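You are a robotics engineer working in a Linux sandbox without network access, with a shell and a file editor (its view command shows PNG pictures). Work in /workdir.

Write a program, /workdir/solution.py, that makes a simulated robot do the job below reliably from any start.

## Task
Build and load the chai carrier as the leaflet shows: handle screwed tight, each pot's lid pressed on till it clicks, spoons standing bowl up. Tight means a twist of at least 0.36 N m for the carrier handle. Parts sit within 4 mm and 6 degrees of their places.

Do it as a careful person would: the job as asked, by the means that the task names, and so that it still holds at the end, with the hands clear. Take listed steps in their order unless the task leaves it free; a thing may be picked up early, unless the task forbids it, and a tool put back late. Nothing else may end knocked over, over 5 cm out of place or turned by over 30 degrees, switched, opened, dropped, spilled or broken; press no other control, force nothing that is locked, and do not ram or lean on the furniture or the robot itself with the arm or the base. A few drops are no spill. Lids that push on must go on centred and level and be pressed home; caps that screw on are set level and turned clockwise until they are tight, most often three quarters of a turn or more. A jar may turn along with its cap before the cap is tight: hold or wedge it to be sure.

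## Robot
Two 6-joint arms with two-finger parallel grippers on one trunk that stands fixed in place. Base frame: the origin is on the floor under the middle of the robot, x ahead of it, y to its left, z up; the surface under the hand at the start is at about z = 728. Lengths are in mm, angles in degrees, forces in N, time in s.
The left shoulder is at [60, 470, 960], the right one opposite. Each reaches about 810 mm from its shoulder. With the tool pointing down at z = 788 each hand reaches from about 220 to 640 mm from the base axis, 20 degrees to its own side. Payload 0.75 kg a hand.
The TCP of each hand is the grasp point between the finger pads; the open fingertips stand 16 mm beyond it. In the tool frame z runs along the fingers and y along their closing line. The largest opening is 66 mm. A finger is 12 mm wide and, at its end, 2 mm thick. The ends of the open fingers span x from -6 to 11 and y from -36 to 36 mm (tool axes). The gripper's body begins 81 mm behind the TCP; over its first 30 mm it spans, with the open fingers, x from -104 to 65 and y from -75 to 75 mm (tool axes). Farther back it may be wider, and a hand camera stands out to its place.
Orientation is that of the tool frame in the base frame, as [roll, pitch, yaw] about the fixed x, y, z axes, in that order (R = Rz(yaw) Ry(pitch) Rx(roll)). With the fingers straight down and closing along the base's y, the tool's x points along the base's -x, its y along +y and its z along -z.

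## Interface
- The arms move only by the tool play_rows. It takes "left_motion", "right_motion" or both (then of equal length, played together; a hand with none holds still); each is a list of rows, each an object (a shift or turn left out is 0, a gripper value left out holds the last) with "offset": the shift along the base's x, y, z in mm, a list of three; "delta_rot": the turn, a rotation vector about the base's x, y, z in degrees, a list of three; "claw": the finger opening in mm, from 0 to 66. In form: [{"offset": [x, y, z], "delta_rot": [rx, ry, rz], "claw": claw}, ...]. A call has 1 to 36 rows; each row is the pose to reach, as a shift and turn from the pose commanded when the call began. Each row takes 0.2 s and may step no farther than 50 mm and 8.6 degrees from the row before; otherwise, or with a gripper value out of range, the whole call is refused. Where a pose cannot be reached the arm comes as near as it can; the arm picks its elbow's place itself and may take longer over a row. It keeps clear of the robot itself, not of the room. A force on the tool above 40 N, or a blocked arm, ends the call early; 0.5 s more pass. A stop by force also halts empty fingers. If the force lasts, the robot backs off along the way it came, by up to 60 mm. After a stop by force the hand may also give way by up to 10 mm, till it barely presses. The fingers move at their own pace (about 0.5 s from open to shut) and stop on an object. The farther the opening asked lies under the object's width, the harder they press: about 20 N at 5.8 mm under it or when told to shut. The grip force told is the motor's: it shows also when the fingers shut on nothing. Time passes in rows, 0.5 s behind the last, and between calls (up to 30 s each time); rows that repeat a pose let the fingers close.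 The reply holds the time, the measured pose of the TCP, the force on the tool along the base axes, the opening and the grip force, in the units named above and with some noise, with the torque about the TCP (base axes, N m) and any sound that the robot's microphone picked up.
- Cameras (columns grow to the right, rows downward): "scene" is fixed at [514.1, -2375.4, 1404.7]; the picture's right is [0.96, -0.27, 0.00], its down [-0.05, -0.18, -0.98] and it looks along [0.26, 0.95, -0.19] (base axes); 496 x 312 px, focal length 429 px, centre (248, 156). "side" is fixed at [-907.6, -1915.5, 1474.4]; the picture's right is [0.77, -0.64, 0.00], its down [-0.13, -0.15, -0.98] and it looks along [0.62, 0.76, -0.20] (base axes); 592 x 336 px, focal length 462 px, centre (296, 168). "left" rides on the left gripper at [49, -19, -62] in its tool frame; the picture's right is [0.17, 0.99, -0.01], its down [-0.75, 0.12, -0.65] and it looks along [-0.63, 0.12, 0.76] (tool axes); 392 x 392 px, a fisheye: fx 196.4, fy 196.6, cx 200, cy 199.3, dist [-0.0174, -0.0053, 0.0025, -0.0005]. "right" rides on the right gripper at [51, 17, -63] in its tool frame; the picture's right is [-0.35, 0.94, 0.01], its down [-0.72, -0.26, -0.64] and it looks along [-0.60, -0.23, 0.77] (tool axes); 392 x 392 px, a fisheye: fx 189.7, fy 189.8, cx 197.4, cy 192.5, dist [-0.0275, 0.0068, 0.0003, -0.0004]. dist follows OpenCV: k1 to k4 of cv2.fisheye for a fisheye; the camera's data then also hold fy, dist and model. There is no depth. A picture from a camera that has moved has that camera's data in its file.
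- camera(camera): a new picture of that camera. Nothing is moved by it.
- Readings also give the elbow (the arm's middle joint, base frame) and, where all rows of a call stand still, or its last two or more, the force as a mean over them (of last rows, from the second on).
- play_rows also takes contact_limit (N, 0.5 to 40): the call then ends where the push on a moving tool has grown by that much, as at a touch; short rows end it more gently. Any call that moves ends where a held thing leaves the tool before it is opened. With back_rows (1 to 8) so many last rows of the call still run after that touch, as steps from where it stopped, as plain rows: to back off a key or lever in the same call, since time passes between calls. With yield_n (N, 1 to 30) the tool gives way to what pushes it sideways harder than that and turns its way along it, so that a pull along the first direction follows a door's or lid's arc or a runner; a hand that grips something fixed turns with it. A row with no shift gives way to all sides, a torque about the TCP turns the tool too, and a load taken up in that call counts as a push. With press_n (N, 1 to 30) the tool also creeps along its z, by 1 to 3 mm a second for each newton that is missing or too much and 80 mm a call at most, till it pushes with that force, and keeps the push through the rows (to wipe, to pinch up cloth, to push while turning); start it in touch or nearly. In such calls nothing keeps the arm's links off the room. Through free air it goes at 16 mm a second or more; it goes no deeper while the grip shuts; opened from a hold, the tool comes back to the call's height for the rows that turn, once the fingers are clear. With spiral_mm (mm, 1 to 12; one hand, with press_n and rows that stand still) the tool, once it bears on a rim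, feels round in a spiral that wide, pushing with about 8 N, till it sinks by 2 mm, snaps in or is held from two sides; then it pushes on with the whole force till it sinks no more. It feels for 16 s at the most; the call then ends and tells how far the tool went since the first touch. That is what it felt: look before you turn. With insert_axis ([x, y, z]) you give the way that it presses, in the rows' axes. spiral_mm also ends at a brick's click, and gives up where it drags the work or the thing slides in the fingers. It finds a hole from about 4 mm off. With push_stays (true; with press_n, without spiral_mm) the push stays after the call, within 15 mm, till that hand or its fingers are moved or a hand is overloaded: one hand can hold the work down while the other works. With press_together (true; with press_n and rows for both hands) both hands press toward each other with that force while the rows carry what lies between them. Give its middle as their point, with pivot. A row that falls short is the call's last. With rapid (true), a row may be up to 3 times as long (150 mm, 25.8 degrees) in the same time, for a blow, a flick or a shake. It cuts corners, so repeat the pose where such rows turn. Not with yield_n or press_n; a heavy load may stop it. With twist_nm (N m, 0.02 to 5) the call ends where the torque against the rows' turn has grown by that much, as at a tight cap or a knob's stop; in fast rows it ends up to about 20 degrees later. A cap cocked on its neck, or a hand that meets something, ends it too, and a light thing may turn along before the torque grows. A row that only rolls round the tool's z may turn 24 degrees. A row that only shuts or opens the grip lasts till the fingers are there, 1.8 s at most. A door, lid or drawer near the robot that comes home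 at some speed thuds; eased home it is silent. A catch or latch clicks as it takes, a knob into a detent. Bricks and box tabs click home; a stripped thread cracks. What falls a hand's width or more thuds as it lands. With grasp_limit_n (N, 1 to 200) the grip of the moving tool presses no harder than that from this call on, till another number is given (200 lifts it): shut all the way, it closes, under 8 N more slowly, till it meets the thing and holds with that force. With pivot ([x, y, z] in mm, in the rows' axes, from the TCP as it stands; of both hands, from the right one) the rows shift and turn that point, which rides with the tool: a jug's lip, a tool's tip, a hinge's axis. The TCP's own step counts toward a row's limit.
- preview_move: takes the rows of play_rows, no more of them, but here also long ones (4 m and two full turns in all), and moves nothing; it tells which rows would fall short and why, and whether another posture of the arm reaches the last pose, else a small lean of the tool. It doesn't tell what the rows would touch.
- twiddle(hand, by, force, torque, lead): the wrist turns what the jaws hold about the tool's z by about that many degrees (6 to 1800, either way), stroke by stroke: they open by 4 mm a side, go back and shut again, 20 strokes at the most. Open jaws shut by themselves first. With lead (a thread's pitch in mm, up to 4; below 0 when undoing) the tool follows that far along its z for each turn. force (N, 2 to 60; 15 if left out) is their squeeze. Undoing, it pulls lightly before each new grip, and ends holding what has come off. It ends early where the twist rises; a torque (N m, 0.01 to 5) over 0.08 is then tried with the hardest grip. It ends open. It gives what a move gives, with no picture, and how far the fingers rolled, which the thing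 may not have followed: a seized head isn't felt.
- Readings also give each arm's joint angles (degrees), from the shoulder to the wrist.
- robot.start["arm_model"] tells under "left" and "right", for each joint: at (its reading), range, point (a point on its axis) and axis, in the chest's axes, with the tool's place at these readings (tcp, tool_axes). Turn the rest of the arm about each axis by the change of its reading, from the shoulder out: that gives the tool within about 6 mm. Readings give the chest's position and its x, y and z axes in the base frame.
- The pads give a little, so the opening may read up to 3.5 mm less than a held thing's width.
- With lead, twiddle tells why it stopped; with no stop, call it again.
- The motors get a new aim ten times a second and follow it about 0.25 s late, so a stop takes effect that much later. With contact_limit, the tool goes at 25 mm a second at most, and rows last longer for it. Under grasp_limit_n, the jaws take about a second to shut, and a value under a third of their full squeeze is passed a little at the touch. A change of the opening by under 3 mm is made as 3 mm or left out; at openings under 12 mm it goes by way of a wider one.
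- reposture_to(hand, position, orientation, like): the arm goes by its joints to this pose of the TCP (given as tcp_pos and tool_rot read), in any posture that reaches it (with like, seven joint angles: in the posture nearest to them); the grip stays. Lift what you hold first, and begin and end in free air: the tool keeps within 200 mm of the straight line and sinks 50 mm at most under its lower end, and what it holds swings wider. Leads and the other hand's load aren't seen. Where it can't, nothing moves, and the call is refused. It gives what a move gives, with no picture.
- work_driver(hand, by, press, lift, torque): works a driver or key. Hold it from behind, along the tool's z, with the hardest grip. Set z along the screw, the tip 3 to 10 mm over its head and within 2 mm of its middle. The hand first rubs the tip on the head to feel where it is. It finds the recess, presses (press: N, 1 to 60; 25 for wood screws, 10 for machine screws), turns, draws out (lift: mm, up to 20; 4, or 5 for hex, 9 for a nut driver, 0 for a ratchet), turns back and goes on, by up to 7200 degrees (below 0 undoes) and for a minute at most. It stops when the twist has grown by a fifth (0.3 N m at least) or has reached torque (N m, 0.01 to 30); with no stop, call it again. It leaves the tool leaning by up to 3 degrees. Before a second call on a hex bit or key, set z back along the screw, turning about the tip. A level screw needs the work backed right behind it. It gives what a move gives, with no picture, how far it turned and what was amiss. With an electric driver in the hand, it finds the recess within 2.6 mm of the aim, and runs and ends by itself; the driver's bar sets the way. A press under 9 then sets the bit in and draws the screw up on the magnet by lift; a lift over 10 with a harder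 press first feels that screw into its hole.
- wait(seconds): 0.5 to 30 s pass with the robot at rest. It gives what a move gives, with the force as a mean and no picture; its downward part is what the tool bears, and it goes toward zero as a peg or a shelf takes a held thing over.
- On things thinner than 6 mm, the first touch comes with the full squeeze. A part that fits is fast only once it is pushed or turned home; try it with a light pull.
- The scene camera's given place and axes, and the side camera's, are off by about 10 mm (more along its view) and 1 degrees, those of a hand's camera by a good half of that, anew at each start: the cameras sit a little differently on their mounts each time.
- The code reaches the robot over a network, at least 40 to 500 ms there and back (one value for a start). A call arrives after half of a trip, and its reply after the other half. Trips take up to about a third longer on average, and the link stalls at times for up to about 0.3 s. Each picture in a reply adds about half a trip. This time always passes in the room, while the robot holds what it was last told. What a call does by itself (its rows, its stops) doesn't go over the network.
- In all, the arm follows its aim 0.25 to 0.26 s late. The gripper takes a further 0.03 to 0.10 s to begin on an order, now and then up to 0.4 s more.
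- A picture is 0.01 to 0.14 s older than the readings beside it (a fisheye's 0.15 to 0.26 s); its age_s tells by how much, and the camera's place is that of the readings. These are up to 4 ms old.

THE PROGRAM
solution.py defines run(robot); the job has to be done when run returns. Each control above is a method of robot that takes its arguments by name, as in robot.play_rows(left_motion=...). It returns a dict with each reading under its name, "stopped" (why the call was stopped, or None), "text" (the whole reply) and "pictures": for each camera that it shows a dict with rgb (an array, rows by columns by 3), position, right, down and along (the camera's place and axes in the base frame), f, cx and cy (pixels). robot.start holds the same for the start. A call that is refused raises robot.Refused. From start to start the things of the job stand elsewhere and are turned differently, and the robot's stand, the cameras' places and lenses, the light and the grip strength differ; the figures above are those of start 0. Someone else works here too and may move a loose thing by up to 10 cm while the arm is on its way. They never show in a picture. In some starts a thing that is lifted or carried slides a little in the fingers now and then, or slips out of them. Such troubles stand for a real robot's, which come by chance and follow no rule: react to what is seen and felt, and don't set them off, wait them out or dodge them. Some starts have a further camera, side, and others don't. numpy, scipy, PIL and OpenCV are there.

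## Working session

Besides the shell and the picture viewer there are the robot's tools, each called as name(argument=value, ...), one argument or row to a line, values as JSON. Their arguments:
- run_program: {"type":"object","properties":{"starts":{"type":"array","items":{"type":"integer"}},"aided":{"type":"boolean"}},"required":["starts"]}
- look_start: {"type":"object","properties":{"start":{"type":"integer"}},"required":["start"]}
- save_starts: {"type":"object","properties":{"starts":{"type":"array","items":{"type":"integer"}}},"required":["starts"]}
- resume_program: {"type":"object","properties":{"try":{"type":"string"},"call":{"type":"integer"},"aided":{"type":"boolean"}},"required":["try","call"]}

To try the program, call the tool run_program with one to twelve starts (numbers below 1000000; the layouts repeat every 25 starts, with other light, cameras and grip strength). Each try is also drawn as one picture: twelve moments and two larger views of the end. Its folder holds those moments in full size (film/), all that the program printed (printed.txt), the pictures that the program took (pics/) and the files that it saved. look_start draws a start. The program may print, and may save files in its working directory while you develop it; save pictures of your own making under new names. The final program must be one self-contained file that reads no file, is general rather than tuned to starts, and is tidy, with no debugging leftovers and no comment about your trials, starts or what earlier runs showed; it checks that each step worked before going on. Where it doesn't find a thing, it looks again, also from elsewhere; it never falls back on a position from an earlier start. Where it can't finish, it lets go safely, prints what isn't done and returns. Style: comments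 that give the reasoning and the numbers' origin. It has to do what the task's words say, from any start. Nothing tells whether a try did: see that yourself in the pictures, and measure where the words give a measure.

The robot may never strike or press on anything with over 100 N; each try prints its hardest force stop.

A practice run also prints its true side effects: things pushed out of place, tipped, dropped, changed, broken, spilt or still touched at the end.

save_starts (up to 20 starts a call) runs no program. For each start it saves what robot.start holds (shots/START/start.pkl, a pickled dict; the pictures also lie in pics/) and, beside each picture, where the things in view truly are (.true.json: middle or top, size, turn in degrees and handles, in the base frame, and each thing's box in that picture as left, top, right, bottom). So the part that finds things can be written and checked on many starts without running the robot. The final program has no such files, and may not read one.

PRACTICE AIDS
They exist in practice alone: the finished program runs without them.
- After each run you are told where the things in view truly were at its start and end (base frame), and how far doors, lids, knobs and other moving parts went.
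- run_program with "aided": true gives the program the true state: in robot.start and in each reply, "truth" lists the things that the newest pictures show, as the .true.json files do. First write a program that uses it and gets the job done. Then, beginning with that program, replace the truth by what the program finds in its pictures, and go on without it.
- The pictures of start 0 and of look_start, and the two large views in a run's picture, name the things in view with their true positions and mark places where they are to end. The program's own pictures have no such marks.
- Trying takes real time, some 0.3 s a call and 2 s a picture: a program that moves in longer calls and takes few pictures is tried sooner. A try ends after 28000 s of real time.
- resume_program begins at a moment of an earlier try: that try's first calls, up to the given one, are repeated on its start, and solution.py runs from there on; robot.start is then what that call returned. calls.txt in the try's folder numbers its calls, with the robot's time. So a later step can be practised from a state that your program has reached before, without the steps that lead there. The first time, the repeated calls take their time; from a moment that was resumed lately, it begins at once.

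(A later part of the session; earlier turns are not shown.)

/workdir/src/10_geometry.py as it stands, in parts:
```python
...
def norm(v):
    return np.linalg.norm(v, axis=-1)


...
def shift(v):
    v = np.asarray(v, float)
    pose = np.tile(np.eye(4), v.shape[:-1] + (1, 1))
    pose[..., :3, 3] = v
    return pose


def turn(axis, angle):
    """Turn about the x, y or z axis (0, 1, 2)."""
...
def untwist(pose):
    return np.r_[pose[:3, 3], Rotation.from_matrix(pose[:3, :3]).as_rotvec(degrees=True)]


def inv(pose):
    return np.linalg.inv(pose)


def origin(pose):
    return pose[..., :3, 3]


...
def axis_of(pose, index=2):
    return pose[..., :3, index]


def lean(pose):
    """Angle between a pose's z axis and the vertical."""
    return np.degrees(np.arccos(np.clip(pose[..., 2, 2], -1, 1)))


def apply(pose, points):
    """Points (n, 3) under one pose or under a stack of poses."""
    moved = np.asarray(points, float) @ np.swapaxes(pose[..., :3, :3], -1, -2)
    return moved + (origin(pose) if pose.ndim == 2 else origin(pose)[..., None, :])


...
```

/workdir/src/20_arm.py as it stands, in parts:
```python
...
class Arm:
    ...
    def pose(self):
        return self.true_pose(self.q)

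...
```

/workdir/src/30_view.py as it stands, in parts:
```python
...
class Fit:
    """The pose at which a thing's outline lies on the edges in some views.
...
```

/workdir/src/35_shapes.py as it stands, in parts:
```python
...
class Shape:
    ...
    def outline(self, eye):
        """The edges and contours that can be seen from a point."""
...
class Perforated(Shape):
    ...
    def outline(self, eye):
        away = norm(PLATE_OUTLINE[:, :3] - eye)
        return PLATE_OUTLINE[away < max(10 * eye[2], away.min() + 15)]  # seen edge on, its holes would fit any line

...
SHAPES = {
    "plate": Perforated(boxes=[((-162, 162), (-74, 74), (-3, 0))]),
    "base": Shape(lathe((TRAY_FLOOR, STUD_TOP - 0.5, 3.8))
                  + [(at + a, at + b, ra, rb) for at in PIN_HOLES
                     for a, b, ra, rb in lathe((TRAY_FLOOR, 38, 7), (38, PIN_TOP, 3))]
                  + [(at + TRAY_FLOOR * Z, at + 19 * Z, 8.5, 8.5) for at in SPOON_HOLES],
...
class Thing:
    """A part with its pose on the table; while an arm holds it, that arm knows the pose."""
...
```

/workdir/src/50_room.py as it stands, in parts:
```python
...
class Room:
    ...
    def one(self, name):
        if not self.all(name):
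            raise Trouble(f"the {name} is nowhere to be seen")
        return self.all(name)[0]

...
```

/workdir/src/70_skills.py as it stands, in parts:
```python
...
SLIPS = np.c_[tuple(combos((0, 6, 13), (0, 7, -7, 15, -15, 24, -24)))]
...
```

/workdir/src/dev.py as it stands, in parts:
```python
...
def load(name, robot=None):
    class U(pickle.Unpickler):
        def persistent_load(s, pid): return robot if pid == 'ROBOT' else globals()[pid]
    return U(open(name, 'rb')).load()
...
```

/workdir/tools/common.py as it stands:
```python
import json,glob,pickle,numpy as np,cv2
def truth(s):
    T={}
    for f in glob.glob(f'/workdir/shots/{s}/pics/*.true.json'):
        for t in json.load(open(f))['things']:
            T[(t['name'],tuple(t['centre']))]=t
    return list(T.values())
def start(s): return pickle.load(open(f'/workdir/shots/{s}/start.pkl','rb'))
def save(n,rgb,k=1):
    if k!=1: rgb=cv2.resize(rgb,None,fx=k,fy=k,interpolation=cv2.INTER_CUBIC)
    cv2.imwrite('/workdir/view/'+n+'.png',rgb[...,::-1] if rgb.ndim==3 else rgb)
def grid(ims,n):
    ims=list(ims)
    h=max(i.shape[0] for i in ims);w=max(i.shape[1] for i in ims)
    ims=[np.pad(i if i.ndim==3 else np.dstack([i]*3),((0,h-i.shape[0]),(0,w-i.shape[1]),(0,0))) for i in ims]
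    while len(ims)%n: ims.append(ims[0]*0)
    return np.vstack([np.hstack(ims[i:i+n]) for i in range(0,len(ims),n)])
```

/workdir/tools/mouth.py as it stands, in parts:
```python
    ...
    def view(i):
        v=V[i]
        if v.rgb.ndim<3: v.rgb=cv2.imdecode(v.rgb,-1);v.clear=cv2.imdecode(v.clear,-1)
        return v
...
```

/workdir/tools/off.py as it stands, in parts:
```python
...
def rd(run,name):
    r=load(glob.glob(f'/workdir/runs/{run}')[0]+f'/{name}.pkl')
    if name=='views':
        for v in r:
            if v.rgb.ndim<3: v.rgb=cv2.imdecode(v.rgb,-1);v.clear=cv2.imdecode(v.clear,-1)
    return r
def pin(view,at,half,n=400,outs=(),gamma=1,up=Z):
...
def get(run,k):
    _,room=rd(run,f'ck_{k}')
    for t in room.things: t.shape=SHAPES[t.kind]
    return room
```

```bash
cd /workdir/tools && cat off.py; cat > x.py <<'E'
from off import *
L = rd('067_start229','log')
for c,n,kw,r in L:
    if 88<c<146 and 'truth' in r:
        s=[(t['centre'],t['tilt']) for t in r['truth'] if 'sleeve' in t['name'] or 'base' in t['name']]
        print(c,n[:4], r.get('right_tcp_pos'), r.get('right_wrist_force'), r.get('right_gripper_width'), s, (r.get('stopped') or '')[:20])
E
python3 x.py
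```

```text
import glob,sys,types,time,os
from common import *
np.set_printoptions(precision=2,suppress=True,linewidth=220)
for f in sorted(glob.glob('/workdir/src/[0-9]*.py')): exec(compile(open(f).read(),f,'exec'))
class FakeRobot:
    def __init__(s,d): s.start=d
def over(view,outs=(),k=3,crop=None,mask=False,gamma=1):
    im=np.uint8((np.asarray(view.rgb)/255.)**gamma*255)
    if mask is not False:
        m=view.clear if mask is True else mask
        im=im.copy();im[(cv2.dilate(m,np.ones((3,3)))-m)>0]=(0,0,255)
    im=cv2.resize(im,None,fx=k,fy=k,interpolation=cv2.INTER_CUBIC)
    for o,col in zip(outs,[(0,255,0),(255,0,255),(0,255,255),(255,255,0)]*20):
        for u in view.project(np.asarray(o)[:,:3]): cv2.circle(im,tuple(np.int32(((u+.5)*k-.5)*8)),8,col,-1,cv2.LINE_AA,3)
    if crop is not None:
        c=np.int32(view.project(np.asarray(crop[0],float))*k);h=int(crop[1]*k);im=np.pad(im,((h,h),(h,h),(0,0)));c=np.clip(c,0,392*k).astype(int);im=im[c[1]:c[1]+2*h,c[0]:c[0]+2*h]
    return im[::-1,::-1]
exec(compile(open('/workdir/src/dev.py').read(),'/workdir/src/dev.py','exec'))
np.set_printoptions(precision=2,suppress=True,linewidth=220)
def rd(run,name):
    r=load(glob.glob(f'/workdir/runs/{run}')[0]+f'/{name}.pkl')
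    if name=='views':
        for v in r:
            if v.rgb.ndim<3: v.rgb=cv2.imdecode(v.rgb,-1);v.clear=cv2.imdecode(v.clear,-1)
    return r
def pin(view,at,half,n=400,outs=(),gamma=1,up=Z):
    "virtual pinhole picture looking at a point, +-half mm wide there"
    at=np.asarray(at,float);d=unit(at-view.eye);r=unit(np.cross(d,up));dn=np.cross(d,r)
    u,v=np.meshgrid(*[np.linspace(-half,half,n)]*2)
    px=view.project(at+u[...,None]*r+v[...,None]*dn)
    im=cv2.remap(view.rgb,np.float32(px),None,cv2.INTER_CUBIC);im=np.uint8((im/255.)**gamma*255)
    for o,col in zip(outs,[(0,255,0),(255,0,255),(0,255,255),(255,255,0)]*20):
        P=np.asarray(o)[:,:3]-view.eye;P=P/(P@d)[:,None]*norm(at-view.eye)
        for a,b in zip(P@r,P@dn): cv2.circle(im,(int((a/half+1)/2*(n-1)*8),int((b/half+1)/2*(n-1)*8)),8,col,-1,cv2.LINE_AA,3)
    return im
def wire(piece,n=8):
    h=ConvexHull(piece);E=set()
    for s,nb,eq in zip(h.simplices,h.neighbors,h.equations):
        for k in range(3):
            if eq[:3]@h.equations[nb[k]][:3]<.999: E.add(tuple(sorted(np.delete(s,k))))
    return np.vstack([np.linspace(piece[a],piece[b],n) for a,b in E])
def surveys(pat='0[01][923]_start*'):
    return sorted([d.split('/')[-2] for d in glob.glob(f'/workdir/runs/{pat}/ck_sur.pkl')],key=lambda d:int(d.split('start')[1]))
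def sur(d):
    V=rd(d,'views');_,(room,plate,G)=rd(d,'ck_sur');DEV['truth']=V[-1].truth;return V,room,plate,G
def get(run,k):
    _,room=rd(run,f'ck_{k}')
    for t in room.things: t.shape=SHAPES[t.kind]
    return room
89 came None None None [([549.0, 4.0, 744.0], 0), ([379.0, -414.0, 733.0], 0)] 
90 play [372.2, -439.0, 775.7] [2.3, -2.5, 5.6] 40.0 [([549.0, 4.0, 744.0], 0), ([379.0, -414.0, 733.0], 0)] 
91 play [372.1, -438.6, 775.2] [3.3, -1.4, 3.4] 40.0 [([549.0, 4.0, 744.0], 0), ([379.0, -414.0, 733.0], 0)] 
92 play [370.0, -437.9, 775.1] [-1.6, 0.2, 3.8] 40.0 [([549.0, 4.0, 744.0], 0), ([379.0, -414.0, 733.0], 0)] 
93 play [376.1, -417.6, 746.3] [-7.0, -0.9, 7.7] 40.0 [([549.0, 4.0, 744.0], 0), ([379.0, -414.0, 733.0], 0)] 
94 play [376.8, -417.5, 746.1] [1.2, -0.7, 3.3] 40.0 [([549.0, 4.0, 744.0], 0), ([379.0, -414.0, 733.0], 0)] 
95 play [377.3, -417.6, 748.4] [5.0, -1.7, -10.0] 40.0 [([549.0, 4.0, 744.0], 0), ([379.0, -414.0, 733.0], 0)] 
96 play [377.3, -417.3, 748.6] [8.5, -1.4, -4.8] 19.5 [([549.0, 4.0, 744.0], 0), ([382.0, -415.0, 733.0], 1)] 
97 play [375.6, -417.8, 814.0] [8.4, -2.7, -7.6] 19.5 [([549.0, 4.0, 744.0], 0), ([380.0, -415.0, 799.0], 1)] 
98 came None None None [([549.0, 4.0, 744.0], 0), ([380.0, -414.0, 799.0], 1)] 
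99 play [436.1, -394.1, 962.7] [-10.9, 0.0, -1.5] 19.5 [([549.0, 4.0, 744.0], 0), ([442.0, -389.0, 949.0], 27)] 
100 play [532.1, -290.2, 934.5] [-12.9, -4.5, -1.5] 19.5 [([549.0, 4.0, 744.0], 0), ([537.0, -283.0, 922.0], 52)] 
101 play [571.1, -130.6, 897.4] [-15.5, -11.4, 0.4] 19.5 [([549.0, 4.0, 744.0], 0), ([572.0, -126.0, 883.0], 36)] 
102 play [541.5, 1.0, 814.0] [2.6, 3.5, 4.0] 19.5 [([549.0, 4.0, 744.0], 0), ([545.0, 1.0, 798.0], 8)] 
103 repo [540.8, 0.4, 810.0] [-16.3, -19.1, 1.7] 19.5 [([549.0, 4.0, 744.0], 0), ([545.0, 0.0, 794.0], 9)] 
104 came None None None [([549.0, 4.0, 744.0], 0), ([545.0, 0.0, 794.0], 9)] 
105 play [540.6, -1.0, 807.2] [7.5, 8.1, -6.1] 19.5 [([549.0, 4.0, 744.0], 0), ([548.0, 6.0, 795.0], 58)] 
106 play [541.8, 0.0, 811.2] [5.8, 6.8, -5.4] 19.5 [([549.0, 4.0, 744.0], 0), ([550.0, 0.0, 798.0], 34)] 
107 play [543.1, 0.2, 814.5] [19.2, 18.0, -5.3] 19.5 [([549.0, 4.0, 744.0], 0), ([547.0, 1.0, 800.0], 9)] 
108 came None None None [([549.0, 4.0, 744.0], 0), ([547.0, 1.0, 800.0], 9)] 
109 play [544.0, 4.3, 804.3] [-15.6, -15.7, 2.7] 19.5 [([549.0, 4.0, 744.0], 0), ([547.0, 5.0, 790.0], 9)] 
110 play [544.2, 5.4, 804.6] [20.0, 18.9, -4.4] 19.5 [([549.0, 4.0, 744.0], 0), ([548.0, 7.0, 790.0], 9)] 
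111 play [544.2, 4.4, 803.6] [4.4, 6.3, -4.2] 19.5 [([549.0, 4.0, 744.0], 0), ([548.0, 6.0, 789.0], 9)] 
112 play [544.2, 4.4, 803.6] [20.7, 20.1, -5.8] 19.5 [([549.0, 4.0, 744.0], 0), ([548.0, 6.0, 789.0], 9)] 
113 play [544.2, 4.4, 803.6] [19.8, 19.7, -5.7] 19.5 [([549.0, 4.0, 744.0], 0), ([548.0, 6.0, 789.0], 9)] 
114 play [544.0, 3.3, 795.3] [5.6, 6.0, 4.4] 19.5 [([548.0, 3.0, 744.0], 0), ([548.0, 5.0, 781.0], 9)] 
115 play [545.5, 3.9, 790.1] [-12.0, -12.9, 8.8] 19.5 [([549.0, 4.0, 744.0], 0), ([549.0, 5.0, 776.0], 8)] 
116 play [542.1, 0.4, 790.6] [8.5, 8.8, 0.9] 19.5 [([545.0, 0.0, 744.0], 0), ([546.0, 2.0, 776.0], 8)] stopped in row 6 (ri
117 repo [542.2, 0.5, 790.4] [-1.7, -1.4, -1.6] 19.5 [([546.0, 1.0, 744.0], 0), ([546.0, 2.0, 776.0], 8)] 
118 play [544.8, 3.8, 816.9] [-0.7, -0.7, -7.7] 19.5 [([545.0, 0.0, 744.0], 0), ([549.0, 5.0, 802.0], 7)] 
119 came None None None [([545.0, 0.0, 744.0], 0), ([549.0, 5.0, 802.0], 7)] 
120 play [539.5, -0.1, 803.8] [20.5, 20.8, -4.1] 19.5 [([545.0, 0.0, 744.0], 0), ([543.0, 1.0, 789.0], 7)] 
121 play [539.5, -0.1, 803.8] [14.0, 11.4, -5.0] 19.5 [([545.0, 0.0, 744.0], 0), ([543.0, 1.0, 789.0], 7)] 
122 play [540.6, -0.8, 803.5] [20.8, 19.5, -5.1] 19.5 [([545.0, 0.0, 744.0], 0), ([545.0, 1.0, 789.0], 7)] 
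123 play [539.4, -1.5, 792.6] [-1.4, 0.2, 4.4] 19.5 [([544.0, -2.0, 744.0], 0), ([543.0, 0.0, 778.0], 7)] 
124 play [544.3, 2.3, 787.4] [-0.9, -1.2, 7.3] 19.5 [([548.0, 3.0, 744.0], 0), ([549.0, 4.0, 773.0], 6)] 
125 play [538.8, -2.9, 788.5] [2.2, 0.8, 1.6] 19.5 [([542.0, -2.0, 744.0], 0), ([543.0, -2.0, 774.0], 6)] stopped in row 6 (ri
126 repo [538.9, -2.8, 788.5] [-3.1, -2.6, -1.4] 19.5 [([542.0, -2.0, 744.0], 0), ([543.0, -1.0, 774.0], 6)] 
127 play [541.6, -1.5, 819.6] [-3.0, -2.1, -5.1] 19.5 [([542.0, -3.0, 744.0], 0), ([545.0, 1.0, 805.0], 5)] 
128 came None None None [([542.0, -3.0, 744.0], 0), ([545.0, 1.0, 805.0], 5)] 
129 play [540.2, -3.1, 802.4] [-2.3, -1.5, 4.7] 19.5 [([542.0, -3.0, 744.0], 0), ([544.0, -1.0, 788.0], 5)] 
130 play [541.4, -1.6, 802.4] [1.3, 1.0, 10.6] 19.5 [([544.0, -2.0, 744.0], 0), ([545.0, 1.0, 788.0], 5)] 
131 play [537.6, -5.0, 789.4] [15.3, 12.8, -4.7] 19.5 [([541.0, -5.0, 744.0], 0), ([541.0, -3.0, 775.0], 6)] 
132 play [541.4, -1.5, 783.1] [-2.4, -3.2, 10.3] 19.5 [([545.0, 0.0, 744.0], 0), ([545.0, 1.0, 769.0], 5)] 
133 play [536.3, -7.7, 783.3] [21.8, 19.7, -17.7] 19.5 [([540.0, -6.0, 744.0], 0), ([540.0, -6.0, 769.0], 5)] 
134 play [533.6, -9.6, 783.6] [-15.6, -13.3, 0.7] 19.5 [([537.0, -8.0, 744.0], 0), ([537.0, -7.0, 769.0], 5)] stopped in row 4 (ri
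135 repo [533.5, -9.6, 783.7] [2.3, 2.4, -2.3] 19.5 [([537.0, -8.0, 744.0], 0), ([537.0, -7.0, 769.0], 5)] 
136 play [525.6, -17.5, 783.3] [3.0, 2.6, 1.2] 19.5 [([528.0, -16.0, 744.0], 0), ([528.0, -15.0, 768.0], 4)] stopped in row 6 (ri
137 repo [525.8, -17.5, 783.8] [-10.9, -10.5, -1.0] 19.5 [([528.0, -16.0, 744.0], 0), ([528.0, -15.0, 769.0], 4)] 
138 play [483.7, -292.3, 895.2] [15.6, 6.5, -2.0] 19.2 [([526.0, -17.0, 744.0], 0), ([482.0, -294.0, 878.0], 15)] 
139 play [415.1, -390.8, 771.7] [1.7, 0.3, 4.3] 19.2 [([526.0, -17.0, 744.0], 0), ([409.0, -390.0, 754.0], 3)] 
140 came None None None [([526.0, -17.0, 744.0], 0), ([409.0, -390.0, 754.0], 3)] 
141 play [416.6, -390.1, 761.2] [-12.7, -3.4, 3.3] 19.2 [([526.0, -17.0, 744.0], 0), ([407.0, -391.0, 745.0], 16)] 
142 play [417.9, -390.4, 751.4] [-17.5, -4.7, 13.0] 19.5 [([526.0, -17.0, 744.0], 0), ([408.0, -391.0, 735.0], 16)] 
143 play [417.8, -390.4, 751.4] [-3.9, -0.6, 0.8] 31.5 [([526.0, -17.0, 744.0], 0), ([400.0, -393.0, 733.0], 0)] 
144 play [449.6, -382.2, 788.4] [-16.2, -4.7, 3.3] 31.5 [([526.0, -17.0, 744.0], 0), ([400.0, -393.0, 733.0], 0)] 
145 came None None None [([526.0, -17.0, 744.0], 0), ([400.0, -393.0, 733.0], 0)] 
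```

```bash
cd /workdir/tools && cat > x.py <<'E'
from off import *
run='067_start229'
V=rd(run,'views');R=rd(run,'rec')
pri=[r[3] for r in R if r[0]=='prior' and r[3][1]=='sleeve']; hol=[r[3] for r in R if r[0]=='hold' and r[3][1]=='sleeve']
room=get(run,0); th=room.one('sleeve')
ims=[]
ih0=inv(V[pri[0][0]].tool)@pri[0][2]
for (i,_,p),(_,_,h) in list(zip(pri,hol))[:5]:
    v=V[i]; g=v.tool@ih0
    pads = v.tool @ shift([2.5, 0, 0])
    f0=Fit(th.shape.outline,g,[v],(2,.8,2,.1,.1,.1),(6,4,3,2,2),about=pads)
    f1=Fit(th.shape.outline,h,[v],(2,.8,2,.1,.1,.1),(6,4,3,2,2),about=pads)
    print(i,f0.share,f0.count,(f0.share-.55)*f0.count,untwist(inv(v.tool)@f0.pose@inv(ih0)),f1.share,f1.count,(f1.share-.55)*f1.count)
    o=lambda P: apply(P,th.shape.outline(apply(inv(P),v.eye))[0]) if callable(th.shape.outline) else apply(P,th.shape.outline[:,:3])
    try: outs=[o(f0.pose),o(h)]
    except Exception as e: print(e); outs=[]
    ims.append(pin(v,apply(g,17*Z),32,400,outs,.7,up=-axis_of(v.tool)))
    ims.append(pin(v,apply(g,17*Z),32,400,[],.7,up=-axis_of(v.tool)))
save('a',grid(ims[:6],2))
E
python3 x.py; cat ../src/30_view.py | sed -n 120,240p
```

```text
39 0.75 24 4.799999999999999 [-0.04 -0.38 -0.63  0.    0.   -0.  ] 1.0 39 17.549999999999997
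matmul: Input operand 1 has a mismatch in its core dimension 0, with gufunc signature (n?,k),(k,m?)->(n?,m?) (size 3 is different from 7)
40 0.92 25 9.25 [-0.35 -0.34 -0.21  0.   -0.   -0.  ] 0.9622641509433962 53 21.849999999999998
matmul: Input operand 1 has a mismatch in its core dimension 0, with gufunc signature (n?,k),(k,m?)->(n?,m?) (size 3 is different from 7)
41 1.0 25 11.249999999999998 [-0.44 -0.39 -0.06  0.   -0.   -0.  ] 1.0 54 24.299999999999997
matmul: Input operand 1 has a mismatch in its core dimension 0, with gufunc signature (n?,k),(k,m?)->(n?,m?) (size 3 is different from 7)
42 0.96 25 10.249999999999998 [-0.59 -0.45 -0.21  0.   -0.   -0.  ] 0.9423076923076923 52 20.4
matmul: Input operand 1 has a mismatch in its core dimension 0, with gufunc signature (n?,k),(k,m?)->(n?,m?) (size 3 is different from 7)
43 0.9583333333333334 24 9.8 [-0.84 -0.45 -0.23  0.   -0.   -0.  ] 0.94 50 19.499999999999996
matmul: Input operand 1 has a mismatch in its core dimension 0, with gufunc signature (n?,k),(k,m?)->(n?,m?) (size 3 is different from 7)
        spots = pixels[:, None] + normal[:, None] * steps[:, None]
        tone, along = self.tone, normal[:, None, ::-1] * [1, -1]
        profile = sum(sample(tone, spots + k * along) for k in (-1, 0, 1)) / 3
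        change = norm(profile[:, 5:-3] - profile[:, 3:-5])
        grey = profile.mean(2)
        ridge = grey[:, 4:-4] - np.maximum(grey[:, :-8], grey[:, 8:]) * 0.6 \
            - np.minimum(grey[:, :-8], grey[:, 8:]) * 0.4
        strength = np.where(outline[:, 6:7] == RIDGE, ridge, change)
        steps = steps[4:-4]
        before, here, after = strength[:, :-2], strength[:, 1:-1], strength[:, 2:]
        free = sample(self.clear, spots)[:, 5:-5] > 0
        peak = (here >= before) & (here >= after) & free
        merit = peak * np.sqrt(np.maximum(here, 0)) * np.exp(-0.5 * (steps[1:-1] / reach)**2)
        best = np.arange(len(pixels)), merit.argmax(1)
        curve = before[best] - 2 * here[best] + after[best] - 1e-9
        offset = steps[best[1] + 1] + 0.25 * np.clip((before[best] - after[best]) / curve, -1, 1)
        # Grain alone gives about 0.02; a proper edge gives 0.1 or more.
        weight = peak[best] * np.clip((here[best] - 0.02) / 0.06, 0, 1)
        visible = free[:, free.shape[1] // 2] & past_deck(self.eye, outline[:, :3])
        return pixels + normal * offset[:, None], normal / zoom**2, weight * visible, visible

    def tone_at(self, points):
        """The tone at points of the room, and whether they are in clear view."""
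        pixels = self.project(points)
        return sample(self.tone, pixels), sample(self.clear, pixels) * past_deck(self.eye, points)


def ring(centre, radius, count, kind=STEP):
    """Outline of a level circle. An outline has a row (point, tangent, kind) per point."""
    out = heading(np.arange(count) * 360 / count)
    return np.c_[centre + radius * out, np.cross(Z, out), np.full(count, kind)]


def edge(a, b, count, kind=STEP):
    a, b = np.asarray(a, float), np.asarray(b, float)
    part = (np.arange(count)[:, None] + 0.5) / count
    return np.c_[a + (b - a) * part, np.tile(unit(b - a), (count, 1)), np.full(count, kind)]


def rectangle(half_x, half_y, height, spacing=8):
    corners = [np.array([i * half_x, j * half_y, height]) for i, j in ((1, 1), (-1, 1), (-1, -1), (1, -1))]
    return np.vstack([edge(a, b, int(norm(b - a) / spacing) + 1)
                      for a, b in zip(corners, corners[1:] + corners[:1])])


def placed(pose, outline):
    return np.c_[apply(pose, outline[:, :3]), outline[:, 3:6] @ pose[:3, :3].T, outline[:, 6:]]


class Fit:
    """The pose at which a thing's outline lies on the edges in some views.

    outline(eye) gives the outline in the thing's own axes as seen from there. `slack` is
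    how far the pose may plausibly be off the guess, along and about the axes of `about`.
    `share` tells how much of the visible outline found an edge within a pixel."""

    def __init__(self, outline, guess, views, slack, reaches=(6, 4, 3, 2, 2), screens=(), about=None):
        offset = np.eye(4) if about is None else inv(about) @ guess
        root = np.array([untwist(n) for n in offset @ NUDGES[1:] @ inv(offset)]) / 0.01 / np.maximum(slack, 0.01)
        prior = root @ root.T
        self.pose = guess
        for reach in reaches:
            slopes, misses, weights, seen = [], [], [], []
            for view in views:
                local = outline(apply(inv(self.pose), view.eye))
                points = placed(self.pose, local)
                found, normal, weight, visible = view.find_edges(points, reach)
                for screen in screens:
                    visible = visible & ~screen.hides(points[:, :3], view.eye)
                nudged = self.pose @ NUDGES
                miss = ((view.project(apply(nudged, local[:, :3])) - found) * normal).sum(-1)
                slopes.append((miss[1:] - miss[0]).T / 0.01)
                misses.append(miss[0])
                weights.append(weight * visible)
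                seen.append(visible)
            slope, miss, weight, seen = map(np.concatenate, (slopes, misses, weights, seen))
            drift, step = untwist(inv(guess) @ self.pose), np.zeros(6)
            for scale in np.array([1, 0.6, 0.4, 0.3, 0.3]) * reach:
                # Neighbouring points err together, so each counts as good to 1 px only.
                trust = weight / (1 + ((miss + slope @ step) / scale)**2)**2
                self.firmness = slope.T @ (slope * trust[:, None])
                step = -np.linalg.solve(self.firmness + prior, slope.T @ (trust * miss) + prior @ drift)
            self.pose = self.pose @ twist(step)
        self.count, self.in_view = int(seen.sum()), seen.mean()
        self.share = float(weight @ (np.abs(miss + slope @ step) < 1)) / max(self.count, 1)
        self.doubt = np.sqrt(np.diag(np.linalg.inv(self.firmness + prior)))


NUDGES = np.array([twist(v) for v in np.vstack([np.zeros(6), 0.01 * np.eye(6)])])
CELL = 2.0  # the step of the level grids on which things are searched for


def level_grid(x_range, y_range, cell=CELL):
    xs, ys = np.meshgrid(np.arange(*x_range, cell), np.arange(*y_range, cell), indexing="ij")
    return np.dstack([xs, ys, 0 * xs]).astype(float)


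def patch(spot, half, cell=CELL):
    return level_grid((-half, half), (-half, half), cell) + spot * [1, 1, 0]


def edge_field(tone, clear, sigma=1.0, floor=0.03):
    """Edge direction at each pixel as (cos, sin) of twice its angle, scaled by a strength
    that saturates at 1, so that dark-on-light and light-on-dark count alike."""
    tone = blur(tone, sigma)
    d0, d1 = np.gradient(tone, axis=(0, 1))
    a, b, c = (d0 * d0).sum(2), (d1 * d1).sum(2), (d0 * d1).sum(2)
    clear = cv2.erode(np.uint8(clear), np.ones((3, 3)))
    return np.float32(np.dstack([a - b, 2 * c]) * (clear / (a + b + floor**2))[..., None])


def circle_score(field, radius):
    """How much of a circle of that radius (cells) about each cell lies on edges along it."""
    span = np.arange(-int(radius) - 3, int(radius) + 4)
    i, j = np.meshgrid(span, span, indexing="ij")
    band = np.exp(-0.5 * (np.hypot(i, j) - radius)**2)
    angle = 2 * np.arctan2(j, i)
    return sum(cv2.filter2D(field[..., k], -1, np.float32(band * wave(angle) / band.sum()),
                            borderType=cv2.BORDER_CONSTANT) for k, wave in enumerate((np.cos, np.sin)))
```

```bash
cd /workdir/tools && sed -i 's/o=lambda P: .*/o=lambda P: apply(P,th.shape.outline(apply(inv(P),v.eye))[:,:3])/' x.py && python3 x.py; sed -n 1,110p ../src/35_shapes.py
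```

```text
39 0.75 24 4.799999999999999 [-0.04 -0.38 -0.63  0.    0.   -0.  ] 1.0 39 17.549999999999997
40 0.92 25 9.25 [-0.35 -0.34 -0.21  0.   -0.   -0.  ] 0.9622641509433962 53 21.849999999999998
41 1.0 25 11.249999999999998 [-0.44 -0.39 -0.06  0.   -0.   -0.  ] 1.0 54 24.299999999999997
42 0.96 25 10.249999999999998 [-0.59 -0.45 -0.21  0.   -0.   -0.  ] 0.9423076923076923 52 20.4
43 0.9583333333333334 24 9.8 [-0.84 -0.45 -0.23  0.   -0.   -0.  ] 0.94 50 19.499999999999996
# --------------------------------------------------------------------------------------
# The parts. All sizes were measured in close pictures of the hand cameras.
# --------------------------------------------------------------------------------------
def spheres(points, radius):
    return np.c_[points, np.broadcast_to(radius, len(points))]


def rod(a, b, radius, spacing):
    return spheres(np.linspace(a, b, int(norm(np.subtract(b, a)) / spacing) + 2), radius)


@functools.lru_cache(maxsize=200)
def hull_faces(corners):
    return np.unique(ConvexHull(np.reshape(corners, (-1, 3))).equations.round(4), axis=0)


def faces_of(piece):
    return hull_faces(tuple(piece.ravel().tolist()))


def behind(solid, points, eye, margin):
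    """Which of the points lie behind the faces of some convex pieces, grown by a margin."""
    hidden = np.zeros(len(points), bool)
    for faces in solid:
        near = points @ faces[:, :3].T + faces[:, 3] - margin
        fall = near - (faces[:, :3] @ eye + faces[:, 3] - margin) + 1e-9
        enters = np.where(fall > 0, near / fall, 0).max(1).clip(0)
        hidden |= enters < np.where(fall < 0, near / fall, 1).min(1).clip(max=1)
    return hidden


def lathe(*sections):
    """Cones on the z axis from (bottom, top, radius) or (bottom, top, radius, top radius)."""
    return [(s[0] * Z, s[1] * Z, s[2], s[-1]) for s in sections]


class Shape:
    """A solid of cones, boxes and ovals in its own axes, with z = 0 at its foot. It gives
    its outline for the cameras, convex pieces for when it is carried, and spheres for when
    it is in the way."""

    def __init__(self, cones=(), boxes=(), ovals=(), lines=(), spacing=4.0, see_through=False):
        self.cones, self.ovals, self.spacing, self.see_through = cones, ovals, spacing, see_through
        self.pieces, lines, balls = [], list(lines), []
        ends = [(*point, radius) for a, b, ra, rb in cones for point, radius in ((a, ra), (b, rb))]
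        for a, b, ra, rb in cones:
            rims = [(frame(point, b - a, Y), radius) for point, radius in ((a, ra), (b, rb))]
            self.pieces.append(np.vstack([placed(at, ring(0, r, 14))[:, :3] for at, r in rims]))
            for at, r in rims:
                balls += [spheres(placed(at, ring(0, k * r, int(k * r * 0.7) + 3))[:, :3], 0.3) for k in (1, 0.6)]
                if not see_through and ends.count((*origin(at), r)) == 1:  # not a smooth joint
                    lines.append(placed(at, ring(0, r, int(5 * r / spacing) + 6)))
            part = np.linspace(0, 1, int(norm(b - a) / 8) + 3)[1:-1]
            balls.append(spheres(a + np.outer(part, b - a), np.minimum(
                ra + part * (rb - ra), np.minimum(part, 1 - part) * norm(b - a))))
        for xs, ys, zs in boxes:
            corners = box(xs, ys, zs)
            self.pieces.append(corners)
            lines += [edge(a, b, int(norm(b - a) / spacing / 2) + 1)
                      for i, a in enumerate(corners) for b in corners[:i] if np.sum(a != b) == 1]
            balls.append(spheres(box(*[np.linspace(hi, lo, int((hi - lo) / spacing / 2.7) + 1)
                                       for lo, hi in (xs, ys, zs)]), 0.3))
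        for centre, radii in ovals:
            self.pieces.append(centre + radii * unit(box(*[(-1, 0, 1)] * 3)))
            balls.append(spheres(self.pieces[-1], 0.5))
        self.lines, self.spheres = np.vstack(lines), np.vstack(balls)
        self.faces = [faces_of(piece) for piece in self.pieces]
        self.corners = np.vstack(self.pieces)
        self.middle = (self.corners.min(0) + self.corners.max(0)) / 2
        self.size = norm(self.corners - self.middle).max()

    def outline(self, eye):
        """The edges and contours that can be seen from a point."""
        lines = [self.lines]
        for a, b, ra, rb in self.cones:
            at = frame(a, b - a, eye - a)
            away, _, height = apply(inv(at), eye)
            facing = (ra + (rb - ra) * height / norm(b - a)) / away
            if abs(facing) < 0.95:
                for out in heading(np.degrees(np.arccos(facing)) * np.array([1, -1])) @ at[:3, :3].T:
                    lines.append(edge(a + ra * out, b + rb * out, int(norm(b - a) / self.spacing) + 2))
        for centre, radii in self.ovals:
            circle = placed(frame(0 * Z, (eye - centre) / radii, X + Y + Z), ring(0, 1, 30))
            lines.append(np.c_[centre + circle[:, :3] * radii, unit(circle[:, 3:6] * radii), circle[:, 6]])
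        lines = np.vstack(lines)
        return lines[~self.hides(lines[:, :3] + 0.3 * unit(eye - lines[:, :3]), eye, -0.1)]

    def hides(self, points, eye, margin):
        return behind([] if self.see_through else self.faces, points, eye, margin)


# The ring plate and the base have x along their length; the plate has z = 0 on its top.
BIG_HOLES = box((-128, -50, 50, 128), (40, -40), [0])
PIN_HOLES = box((-89, 89), [0], [0])
SPOON_HOLES = box([0], (58, -58), [0])
HOLE_RADIUS = 25.7
PLATE_OUTLINE = np.vstack([ring(c, HOLE_RADIUS, 28) for c in BIG_HOLES]
                          + [ring(c, 3.9, 8) for c in (*PIN_HOLES, 0 * Z)]
                          + [ring(c, 3.4, 8) for c in SPOON_HOLES] + [rectangle(162.2, 74.2, 0)])
# Heights above the table: the plate's top on its wooden rest, and the parts of the carrier.
PLATE_REST, TRAY_FLOOR, PLATE_SEAT, PIN_TOP, STUD_TOP = 19.0, 4.0, 41.0, 48.0, 56.0
LEANING = turn(0, -20)  # a leaflet
BAR_HEIGHT = 131.2  # the axis of the handle's wooden bar above its socket's mouth
BOWL_MIDDLE = 102 * Z  # of a spoon, from its tip


class Perforated(Shape):
    """The ring plate: thin, and things show through its holes."""

    def outline(self, eye):
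```

View /workdir/view/a.png

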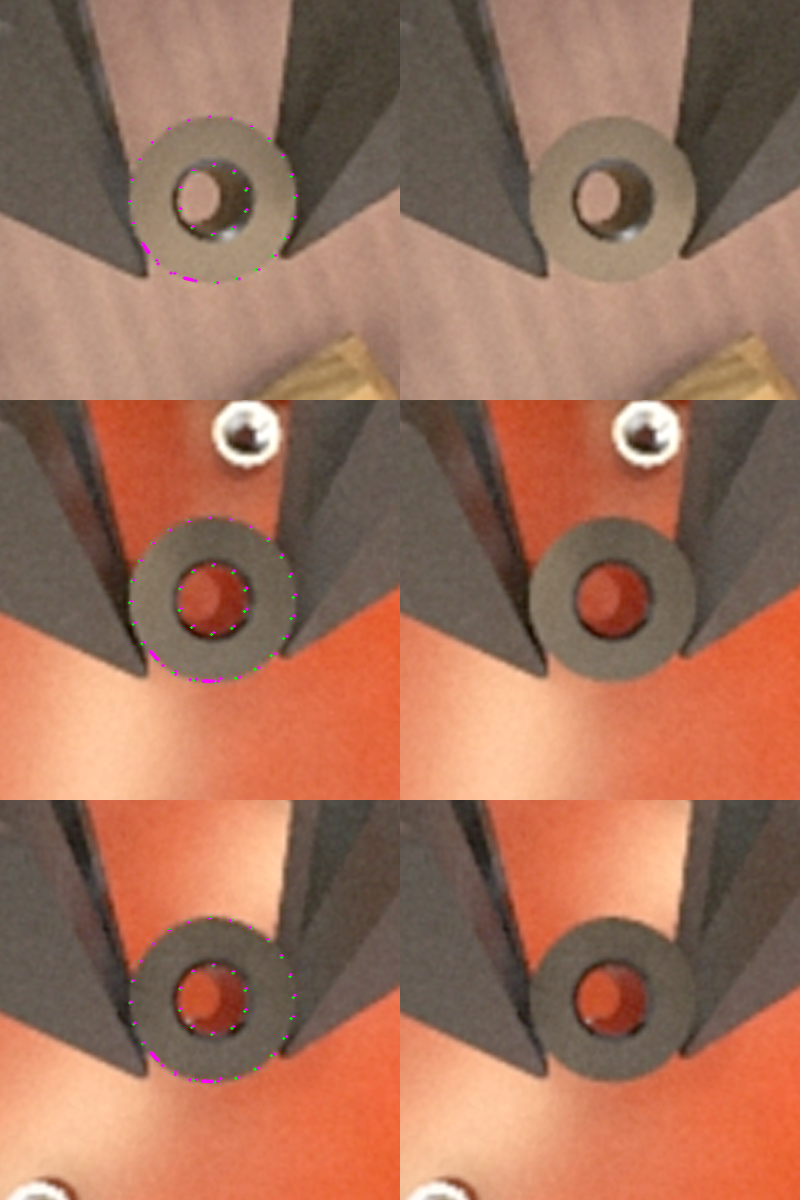

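```bash
cd /workdir/tools && cat tilts.py; cat par.sh; cat > x.py <<'E'
from off import *
import re
for d in sorted(glob.glob('/workdir/runs/0[456]*')):
    run=d.split('/')[-1]
    if run[:3] not in ('049','050','051','052','064','067') or not os.path.exists(d+'/rec.pkl'): continue
    R=rd(run,'rec');L={c:r for c,n,kw,r in rd(run,'log')}
    pri=[r for r in R if r[0]=='prior'];hol=[r for r in R if r[0]=='hold']
    for p,h in zip(pri,hol):
        name=p[3][1];kind=name.split()[-1]
        if kind not in ('sleeve','glass','pot','lid'): continue
        T=[t for t in L[h[1]].get('truth',[]) if t['name'].endswith(kind)]
        if not T: continue
        m=apply(h[3][2],SHAPES[kind].middle);t=min(T,key=lambda t:norm(m-t['centre']))
        if norm(m-t['centre'])>30: continue
        a,b=lean(p[3][2]),lean(h[3][2])
        if abs(b-t['tilt'])>3.5 or abs(a-b)>3: print(run,h[3][0],name,'prior %.1f est %.1f true %d'%(a,b,t['tilt']))
E
python3 x.py
```

```text
exec(open('off.py').read())
L=rd(sys.argv[1],'log');last=None
for c,n,kw,r in L:
    if 'truth' not in r: continue
    T=r['truth'];sp=[t for t in T if t['name']=='stirring spoon'];b=[t for t in T if t['name']=='carrier base']
    s=[t['tilt'] for t in sp]+[int(b[0]['centre'][0])//20*20 if b else 0]
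    if s!=last: print(c,n[:4],len(kw.get('left_motion',kw.get('right_motion',[]))),s,end=' | ')
    last=s
#!/bin/bash
export OMP_NUM_THREADS=1 OPENBLAS_NUM_THREADS=1
(python3 "$1" 0 "${@:2}" > /tmp/a.txt 2>/tmp/ea.txt & python3 "$1" 1 "${@:2}" > /tmp/b.txt 2>/tmp/eb.txt; wait); cat /tmp/a.txt /tmp/b.txt | sed 's/np.float..//g' | sort -s -n -k1,1; cat /tmp/ea.txt /tmp/eb.txt | grep -v '[~^]\{3\}' | tail -7
049_start172 43 sleeve prior 0.1 est 10.2 true 0
049_start172 44 sleeve prior 0.3 est 0.3 true 10
050_start184 144 white pot prior 0.2 est 9.9 true 8
050_start186 83 glass prior 0.2 est 4.0 true 4
051_start191 98 glass prior 0.0 est 3.6 true 4
051_start191 123 green pot prior 0.3 est 3.4 true 3
051_start196 39 sleeve prior 0.4 est 4.2 true 0
051_start199 39 sleeve prior 0.2 est 6.6 true 0
051_start199 40 sleeve prior 0.6 est 0.6 true 6
052_start201 75 glass prior 0.3 est 6.1 true 6
052_start204 39 sleeve prior 0.3 est 6.9 true 0
052_start204 40 sleeve prior 0.7 est 0.7 true 6
052_start205 126 green pot prior 0.1 est 8.1 true 9
052_start210 99 glass prior 0.1 est 6.5 true 6
064_start217 43 sleeve prior 0.4 est 10.2 true 0
064_start217 44 sleeve prior 0.5 est 0.5 true 10
064_start217 45 sleeve prior 0.2 est 0.2 true 5
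064_start220 157 green pot prior 0.5 est 0.5 true 179
064_start220 160 green pot prior 0.5 est 2.7 true 180
064_start220 161 green pot prior 0.0 est 0.0 true 178
064_start893 39 sleeve prior 0.3 est 4.0 true 0
064_start893 40 sleeve prior 0.3 est 0.3 true 4
064_start893 41 sleeve prior 0.5 est 0.4 true 4
064_start893 126 white lid prior 0.3 est 5.0 true 0
064_start893 127 white lid prior 0.0 est 0.0 true 5
067_start221 80 glass prior 0.2 est 0.2 true 4
067_start225 106 white pot prior 0.2 est 10.0 true 9
067_start226 122 white lid prior 0.1 est 5.8 true 0
067_start226 123 white lid prior 0.2 est 3.9 true 5
067_start228 104 glass prior 0.4 est 8.9 true 9
067_start229 39 sleeve prior 0.2 est 8.1 true 1
067_start229 40 sleeve prior 1.0 est 0.8 true 9
067_start229 41 sleeve prior 0.3 est 0.3 true 9
067_start229 42 sleeve prior 0.1 est 0.1 true 7
067_start229 43 sleeve prior 0.3 est 0.3 true 5
067_start229 44 sleeve prior 0.2 est 14.2 true 3
067_start230 111 green pot prior 0.1 est 5.1 true 2
067_start230 112 green pot prior 0.1 est 3.1 true 3
```

```bash
cd /workdir/tools && cat > x.py <<'E'
from off import *
half=int(sys.argv[1])
def margins(view,thing,guess):
    pads = view.tool @ shift([2.5, 0, 0]);out=[]
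    for k,(slide,swing) in enumerate([(0,0)]+list(SLIPS)):
        start = shift(-slide * Z) @ pads @ turn(1, swing) @ inv(pads) @ guess
        fit = Fit(thing.shape.outline, start, [view], (4, 0.8, 4, 1.5, 5, 1.5) if k else (2, 0.8, 2, 0.1, 0.1, 0.1), (6, 4, 3, 2, 2), about=pads)
        out.append(((fit.share-.55)*fit.count-.15*(slide+abs(swing)),fit.share,fit.count,lean(inv(guess)@fit.pose),norm(origin(fit.pose)-origin(guess))))
    out=np.array(out);b=out[1:][out[1:,0].argmax()]
    return b[0]-out[0,0],out[0,1:3],b[1:]
n=0
for d in sorted(glob.glob('/workdir/runs/0[456]*')):
    run=d.split('/')[-1]
    if run[:3] not in ('049','050','051','052','064','067') or not os.path.exists(d+'/rec.pkl'): continue
    n+=1
    if n%2!=half: continue
    R=rd(run,'rec');V=load(d+'/views.pkl');done=set()
    for r in R:
        if r[0]!='prior': continue
        i,name,p=r[3];kind=name.split()[-1]
        if kind not in ('sleeve','lid'): continue
        v=V[i];v.rgb=cv2.imdecode(v.rgb,-1);v.clear=cv2.imdecode(v.clear,-1)
        m=margins(v,Thing(name,p),p)
        if m[0]>3: print(run[9:],run[:3],i,name,round(m[0],1),*m[1:])
E
time ./par.sh x.py
```

```text
172 049 43 sleeve 12.9 [ 0.71 49.  ] [ 0.96 51.   10.27  2.46]
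174 049 118 green lid 5.7 [ 0.74 71.  ] [ 0.82 72.    0.39  0.61]
175 050 39 sleeve 4.7 [ 0.84 40.  ] [ 0.95 41.    2.16  1.9 ]
175 050 41 sleeve 3.3 [ 0.76 33.  ] [ 0.85 35.    0.65  1.12]
175 050 139 green lid 4.6 [ 0.8 63. ] [ 0.88 61.    1.1   1.36]
176 050 116 white lid 6.9 [ 0.52 69.  ] [ 0.62 69.    1.55  2.74]
177 049 134 white lid 5.7 [ 0.69 72.  ] [ 0.77 71.    1.64  3.27]
180 050 39 sleeve 13.4 [ 0.87 23.  ] [ 0.96 55.    2.86  1.43]
182 050 158 white lid 3.6 [ 0.77 44.  ] [ 0.88 43.    1.26  0.62]
186 050 39 sleeve 5.4 [ 0.84 43.  ] [ 0.97 43.    2.97  1.58]
187 050 129 green lid 6.3 [ 0.71 70.  ] [ 0.81 71.    0.05  6.79]
190 051 45 sleeve 6.8 [ 0.79 45.  ] [ 0.9  50.    3.13  2.11]
190 051 117 white lid 4.4 [ 0.73 69.  ] [ 0.8  69.    1.77  0.32]
193 049 119 green lid 5.2 [ 0.81 41.  ] [ 0.99 41.    0.9   1.01]
195 051 126 green lid 3.2 [ 0.67 67.  ] [ 0.73 68.    0.83  0.42]
196 051 39 sleeve 5.8 [ 0.75 26.  ] [ 0.84 45.    3.78  2.05]
196 051 40 sleeve 5.2 [ 0.93 41.  ] [ 0.95 55.    1.27  1.08]
199 051 39 sleeve 15.2 [ 0.87 23.  ] [ 1.   55.    6.45  3.83]
200 052 126 green lid 4.3 [ 0.82 64.  ] [ 0.91 63.    2.17  0.34]
201 052 120 green lid 3.6 [ 0.75 76.  ] [ 0.8  77.    1.64  1.39]
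203 052 132 white lid 4.0 [ 0.89 66.  ] [ 0.94 68.    1.19  0.88]
203 052 133 white lid 3.9 [ 0.83 66.  ] [ 0.9  67.    2.02  0.51]
204 052 39 sleeve 10.4 [ 0.91 24.  ] [ 0.96 52.    6.58  3.92]
208 051 40 sleeve 3.6 [ 0.87 38.  ] [ 0.97 37.    6.2   3.8 ]
215 064 128 green lid 3.2 [ 0.77 77.  ] [ 0.81 76.    0.61  0.75]
217 064 43 sleeve 4.8 [ 0.84 45.  ] [ 0.96 47.    9.8   2.09]
218 064 120 white lid 3.9 [ 0.83 68.  ] [ 0.91 66.    2.28  0.14]
219 064 112 white lid 3.5 [ 0.83 73.  ] [ 0.88 73.    1.1   0.44]
220 064 204 green lid 6.4 [ 0.73 63.  ] [ 0.82 64.    1.36  0.76]
222 067 113 white lid 4.4 [ 0.82 72.  ] [ 0.89 74.    2.08  0.87]
222 067 117 green lid 3.7 [ 0.8 70. ] [ 0.87 70.    1.33  0.25]
226 067 122 white lid 5.3 [ 0.73 72.  ] [ 0.86 66.    5.61  0.67]
226 067 123 white lid 8.8 [ 0.65 66.  ] [ 0.76 73.    4.01  0.6 ]
229 067 39 sleeve 11.4 [ 0.75 24.  ] [ 0.98 40.    8.13  4.54]
229 067 40 sleeve 5.2 [ 0.95 40.  ] [ 0.96 54.    1.47  1.54]
229 067 43 sleeve 3.8 [ 0.94 50.  ] [ 0.98 56.    0.32  1.22]
229 067 44 sleeve 9.1 [ 0.73 48.  ] [ 0.93 53.   14.09  8.89]
229 067 135 white lid 8.4 [ 0.69 81.  ] [ 0.79 82.    0.87  1.1 ]
893 064 39 sleeve 7.0 [ 0.85 48.  ] [ 1.   48.    4.28  1.76]
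893 064 126 white lid 4.7 [ 0.6 74. ] [ 0.67 76.    5.34  2.11]
893 064 127 white lid 3.9 [ 0.6 77. ] [ 0.66 75.    4.53  1.56]
893 064 130 green lid 8.0 [ 0.77 82.  ] [ 0.88 82.    1.54  0.41]
893 064 131 green lid 3.9 [ 0.76 82.  ] [ 0.81 81.    1.5   0.43]
914 064 124 green lid 8.9 [ 0.7 74. ] [ 0.82 75.    2.2   0.98]
real	0m35.206s
user	1m5.354s
sys	0m1.396s
```

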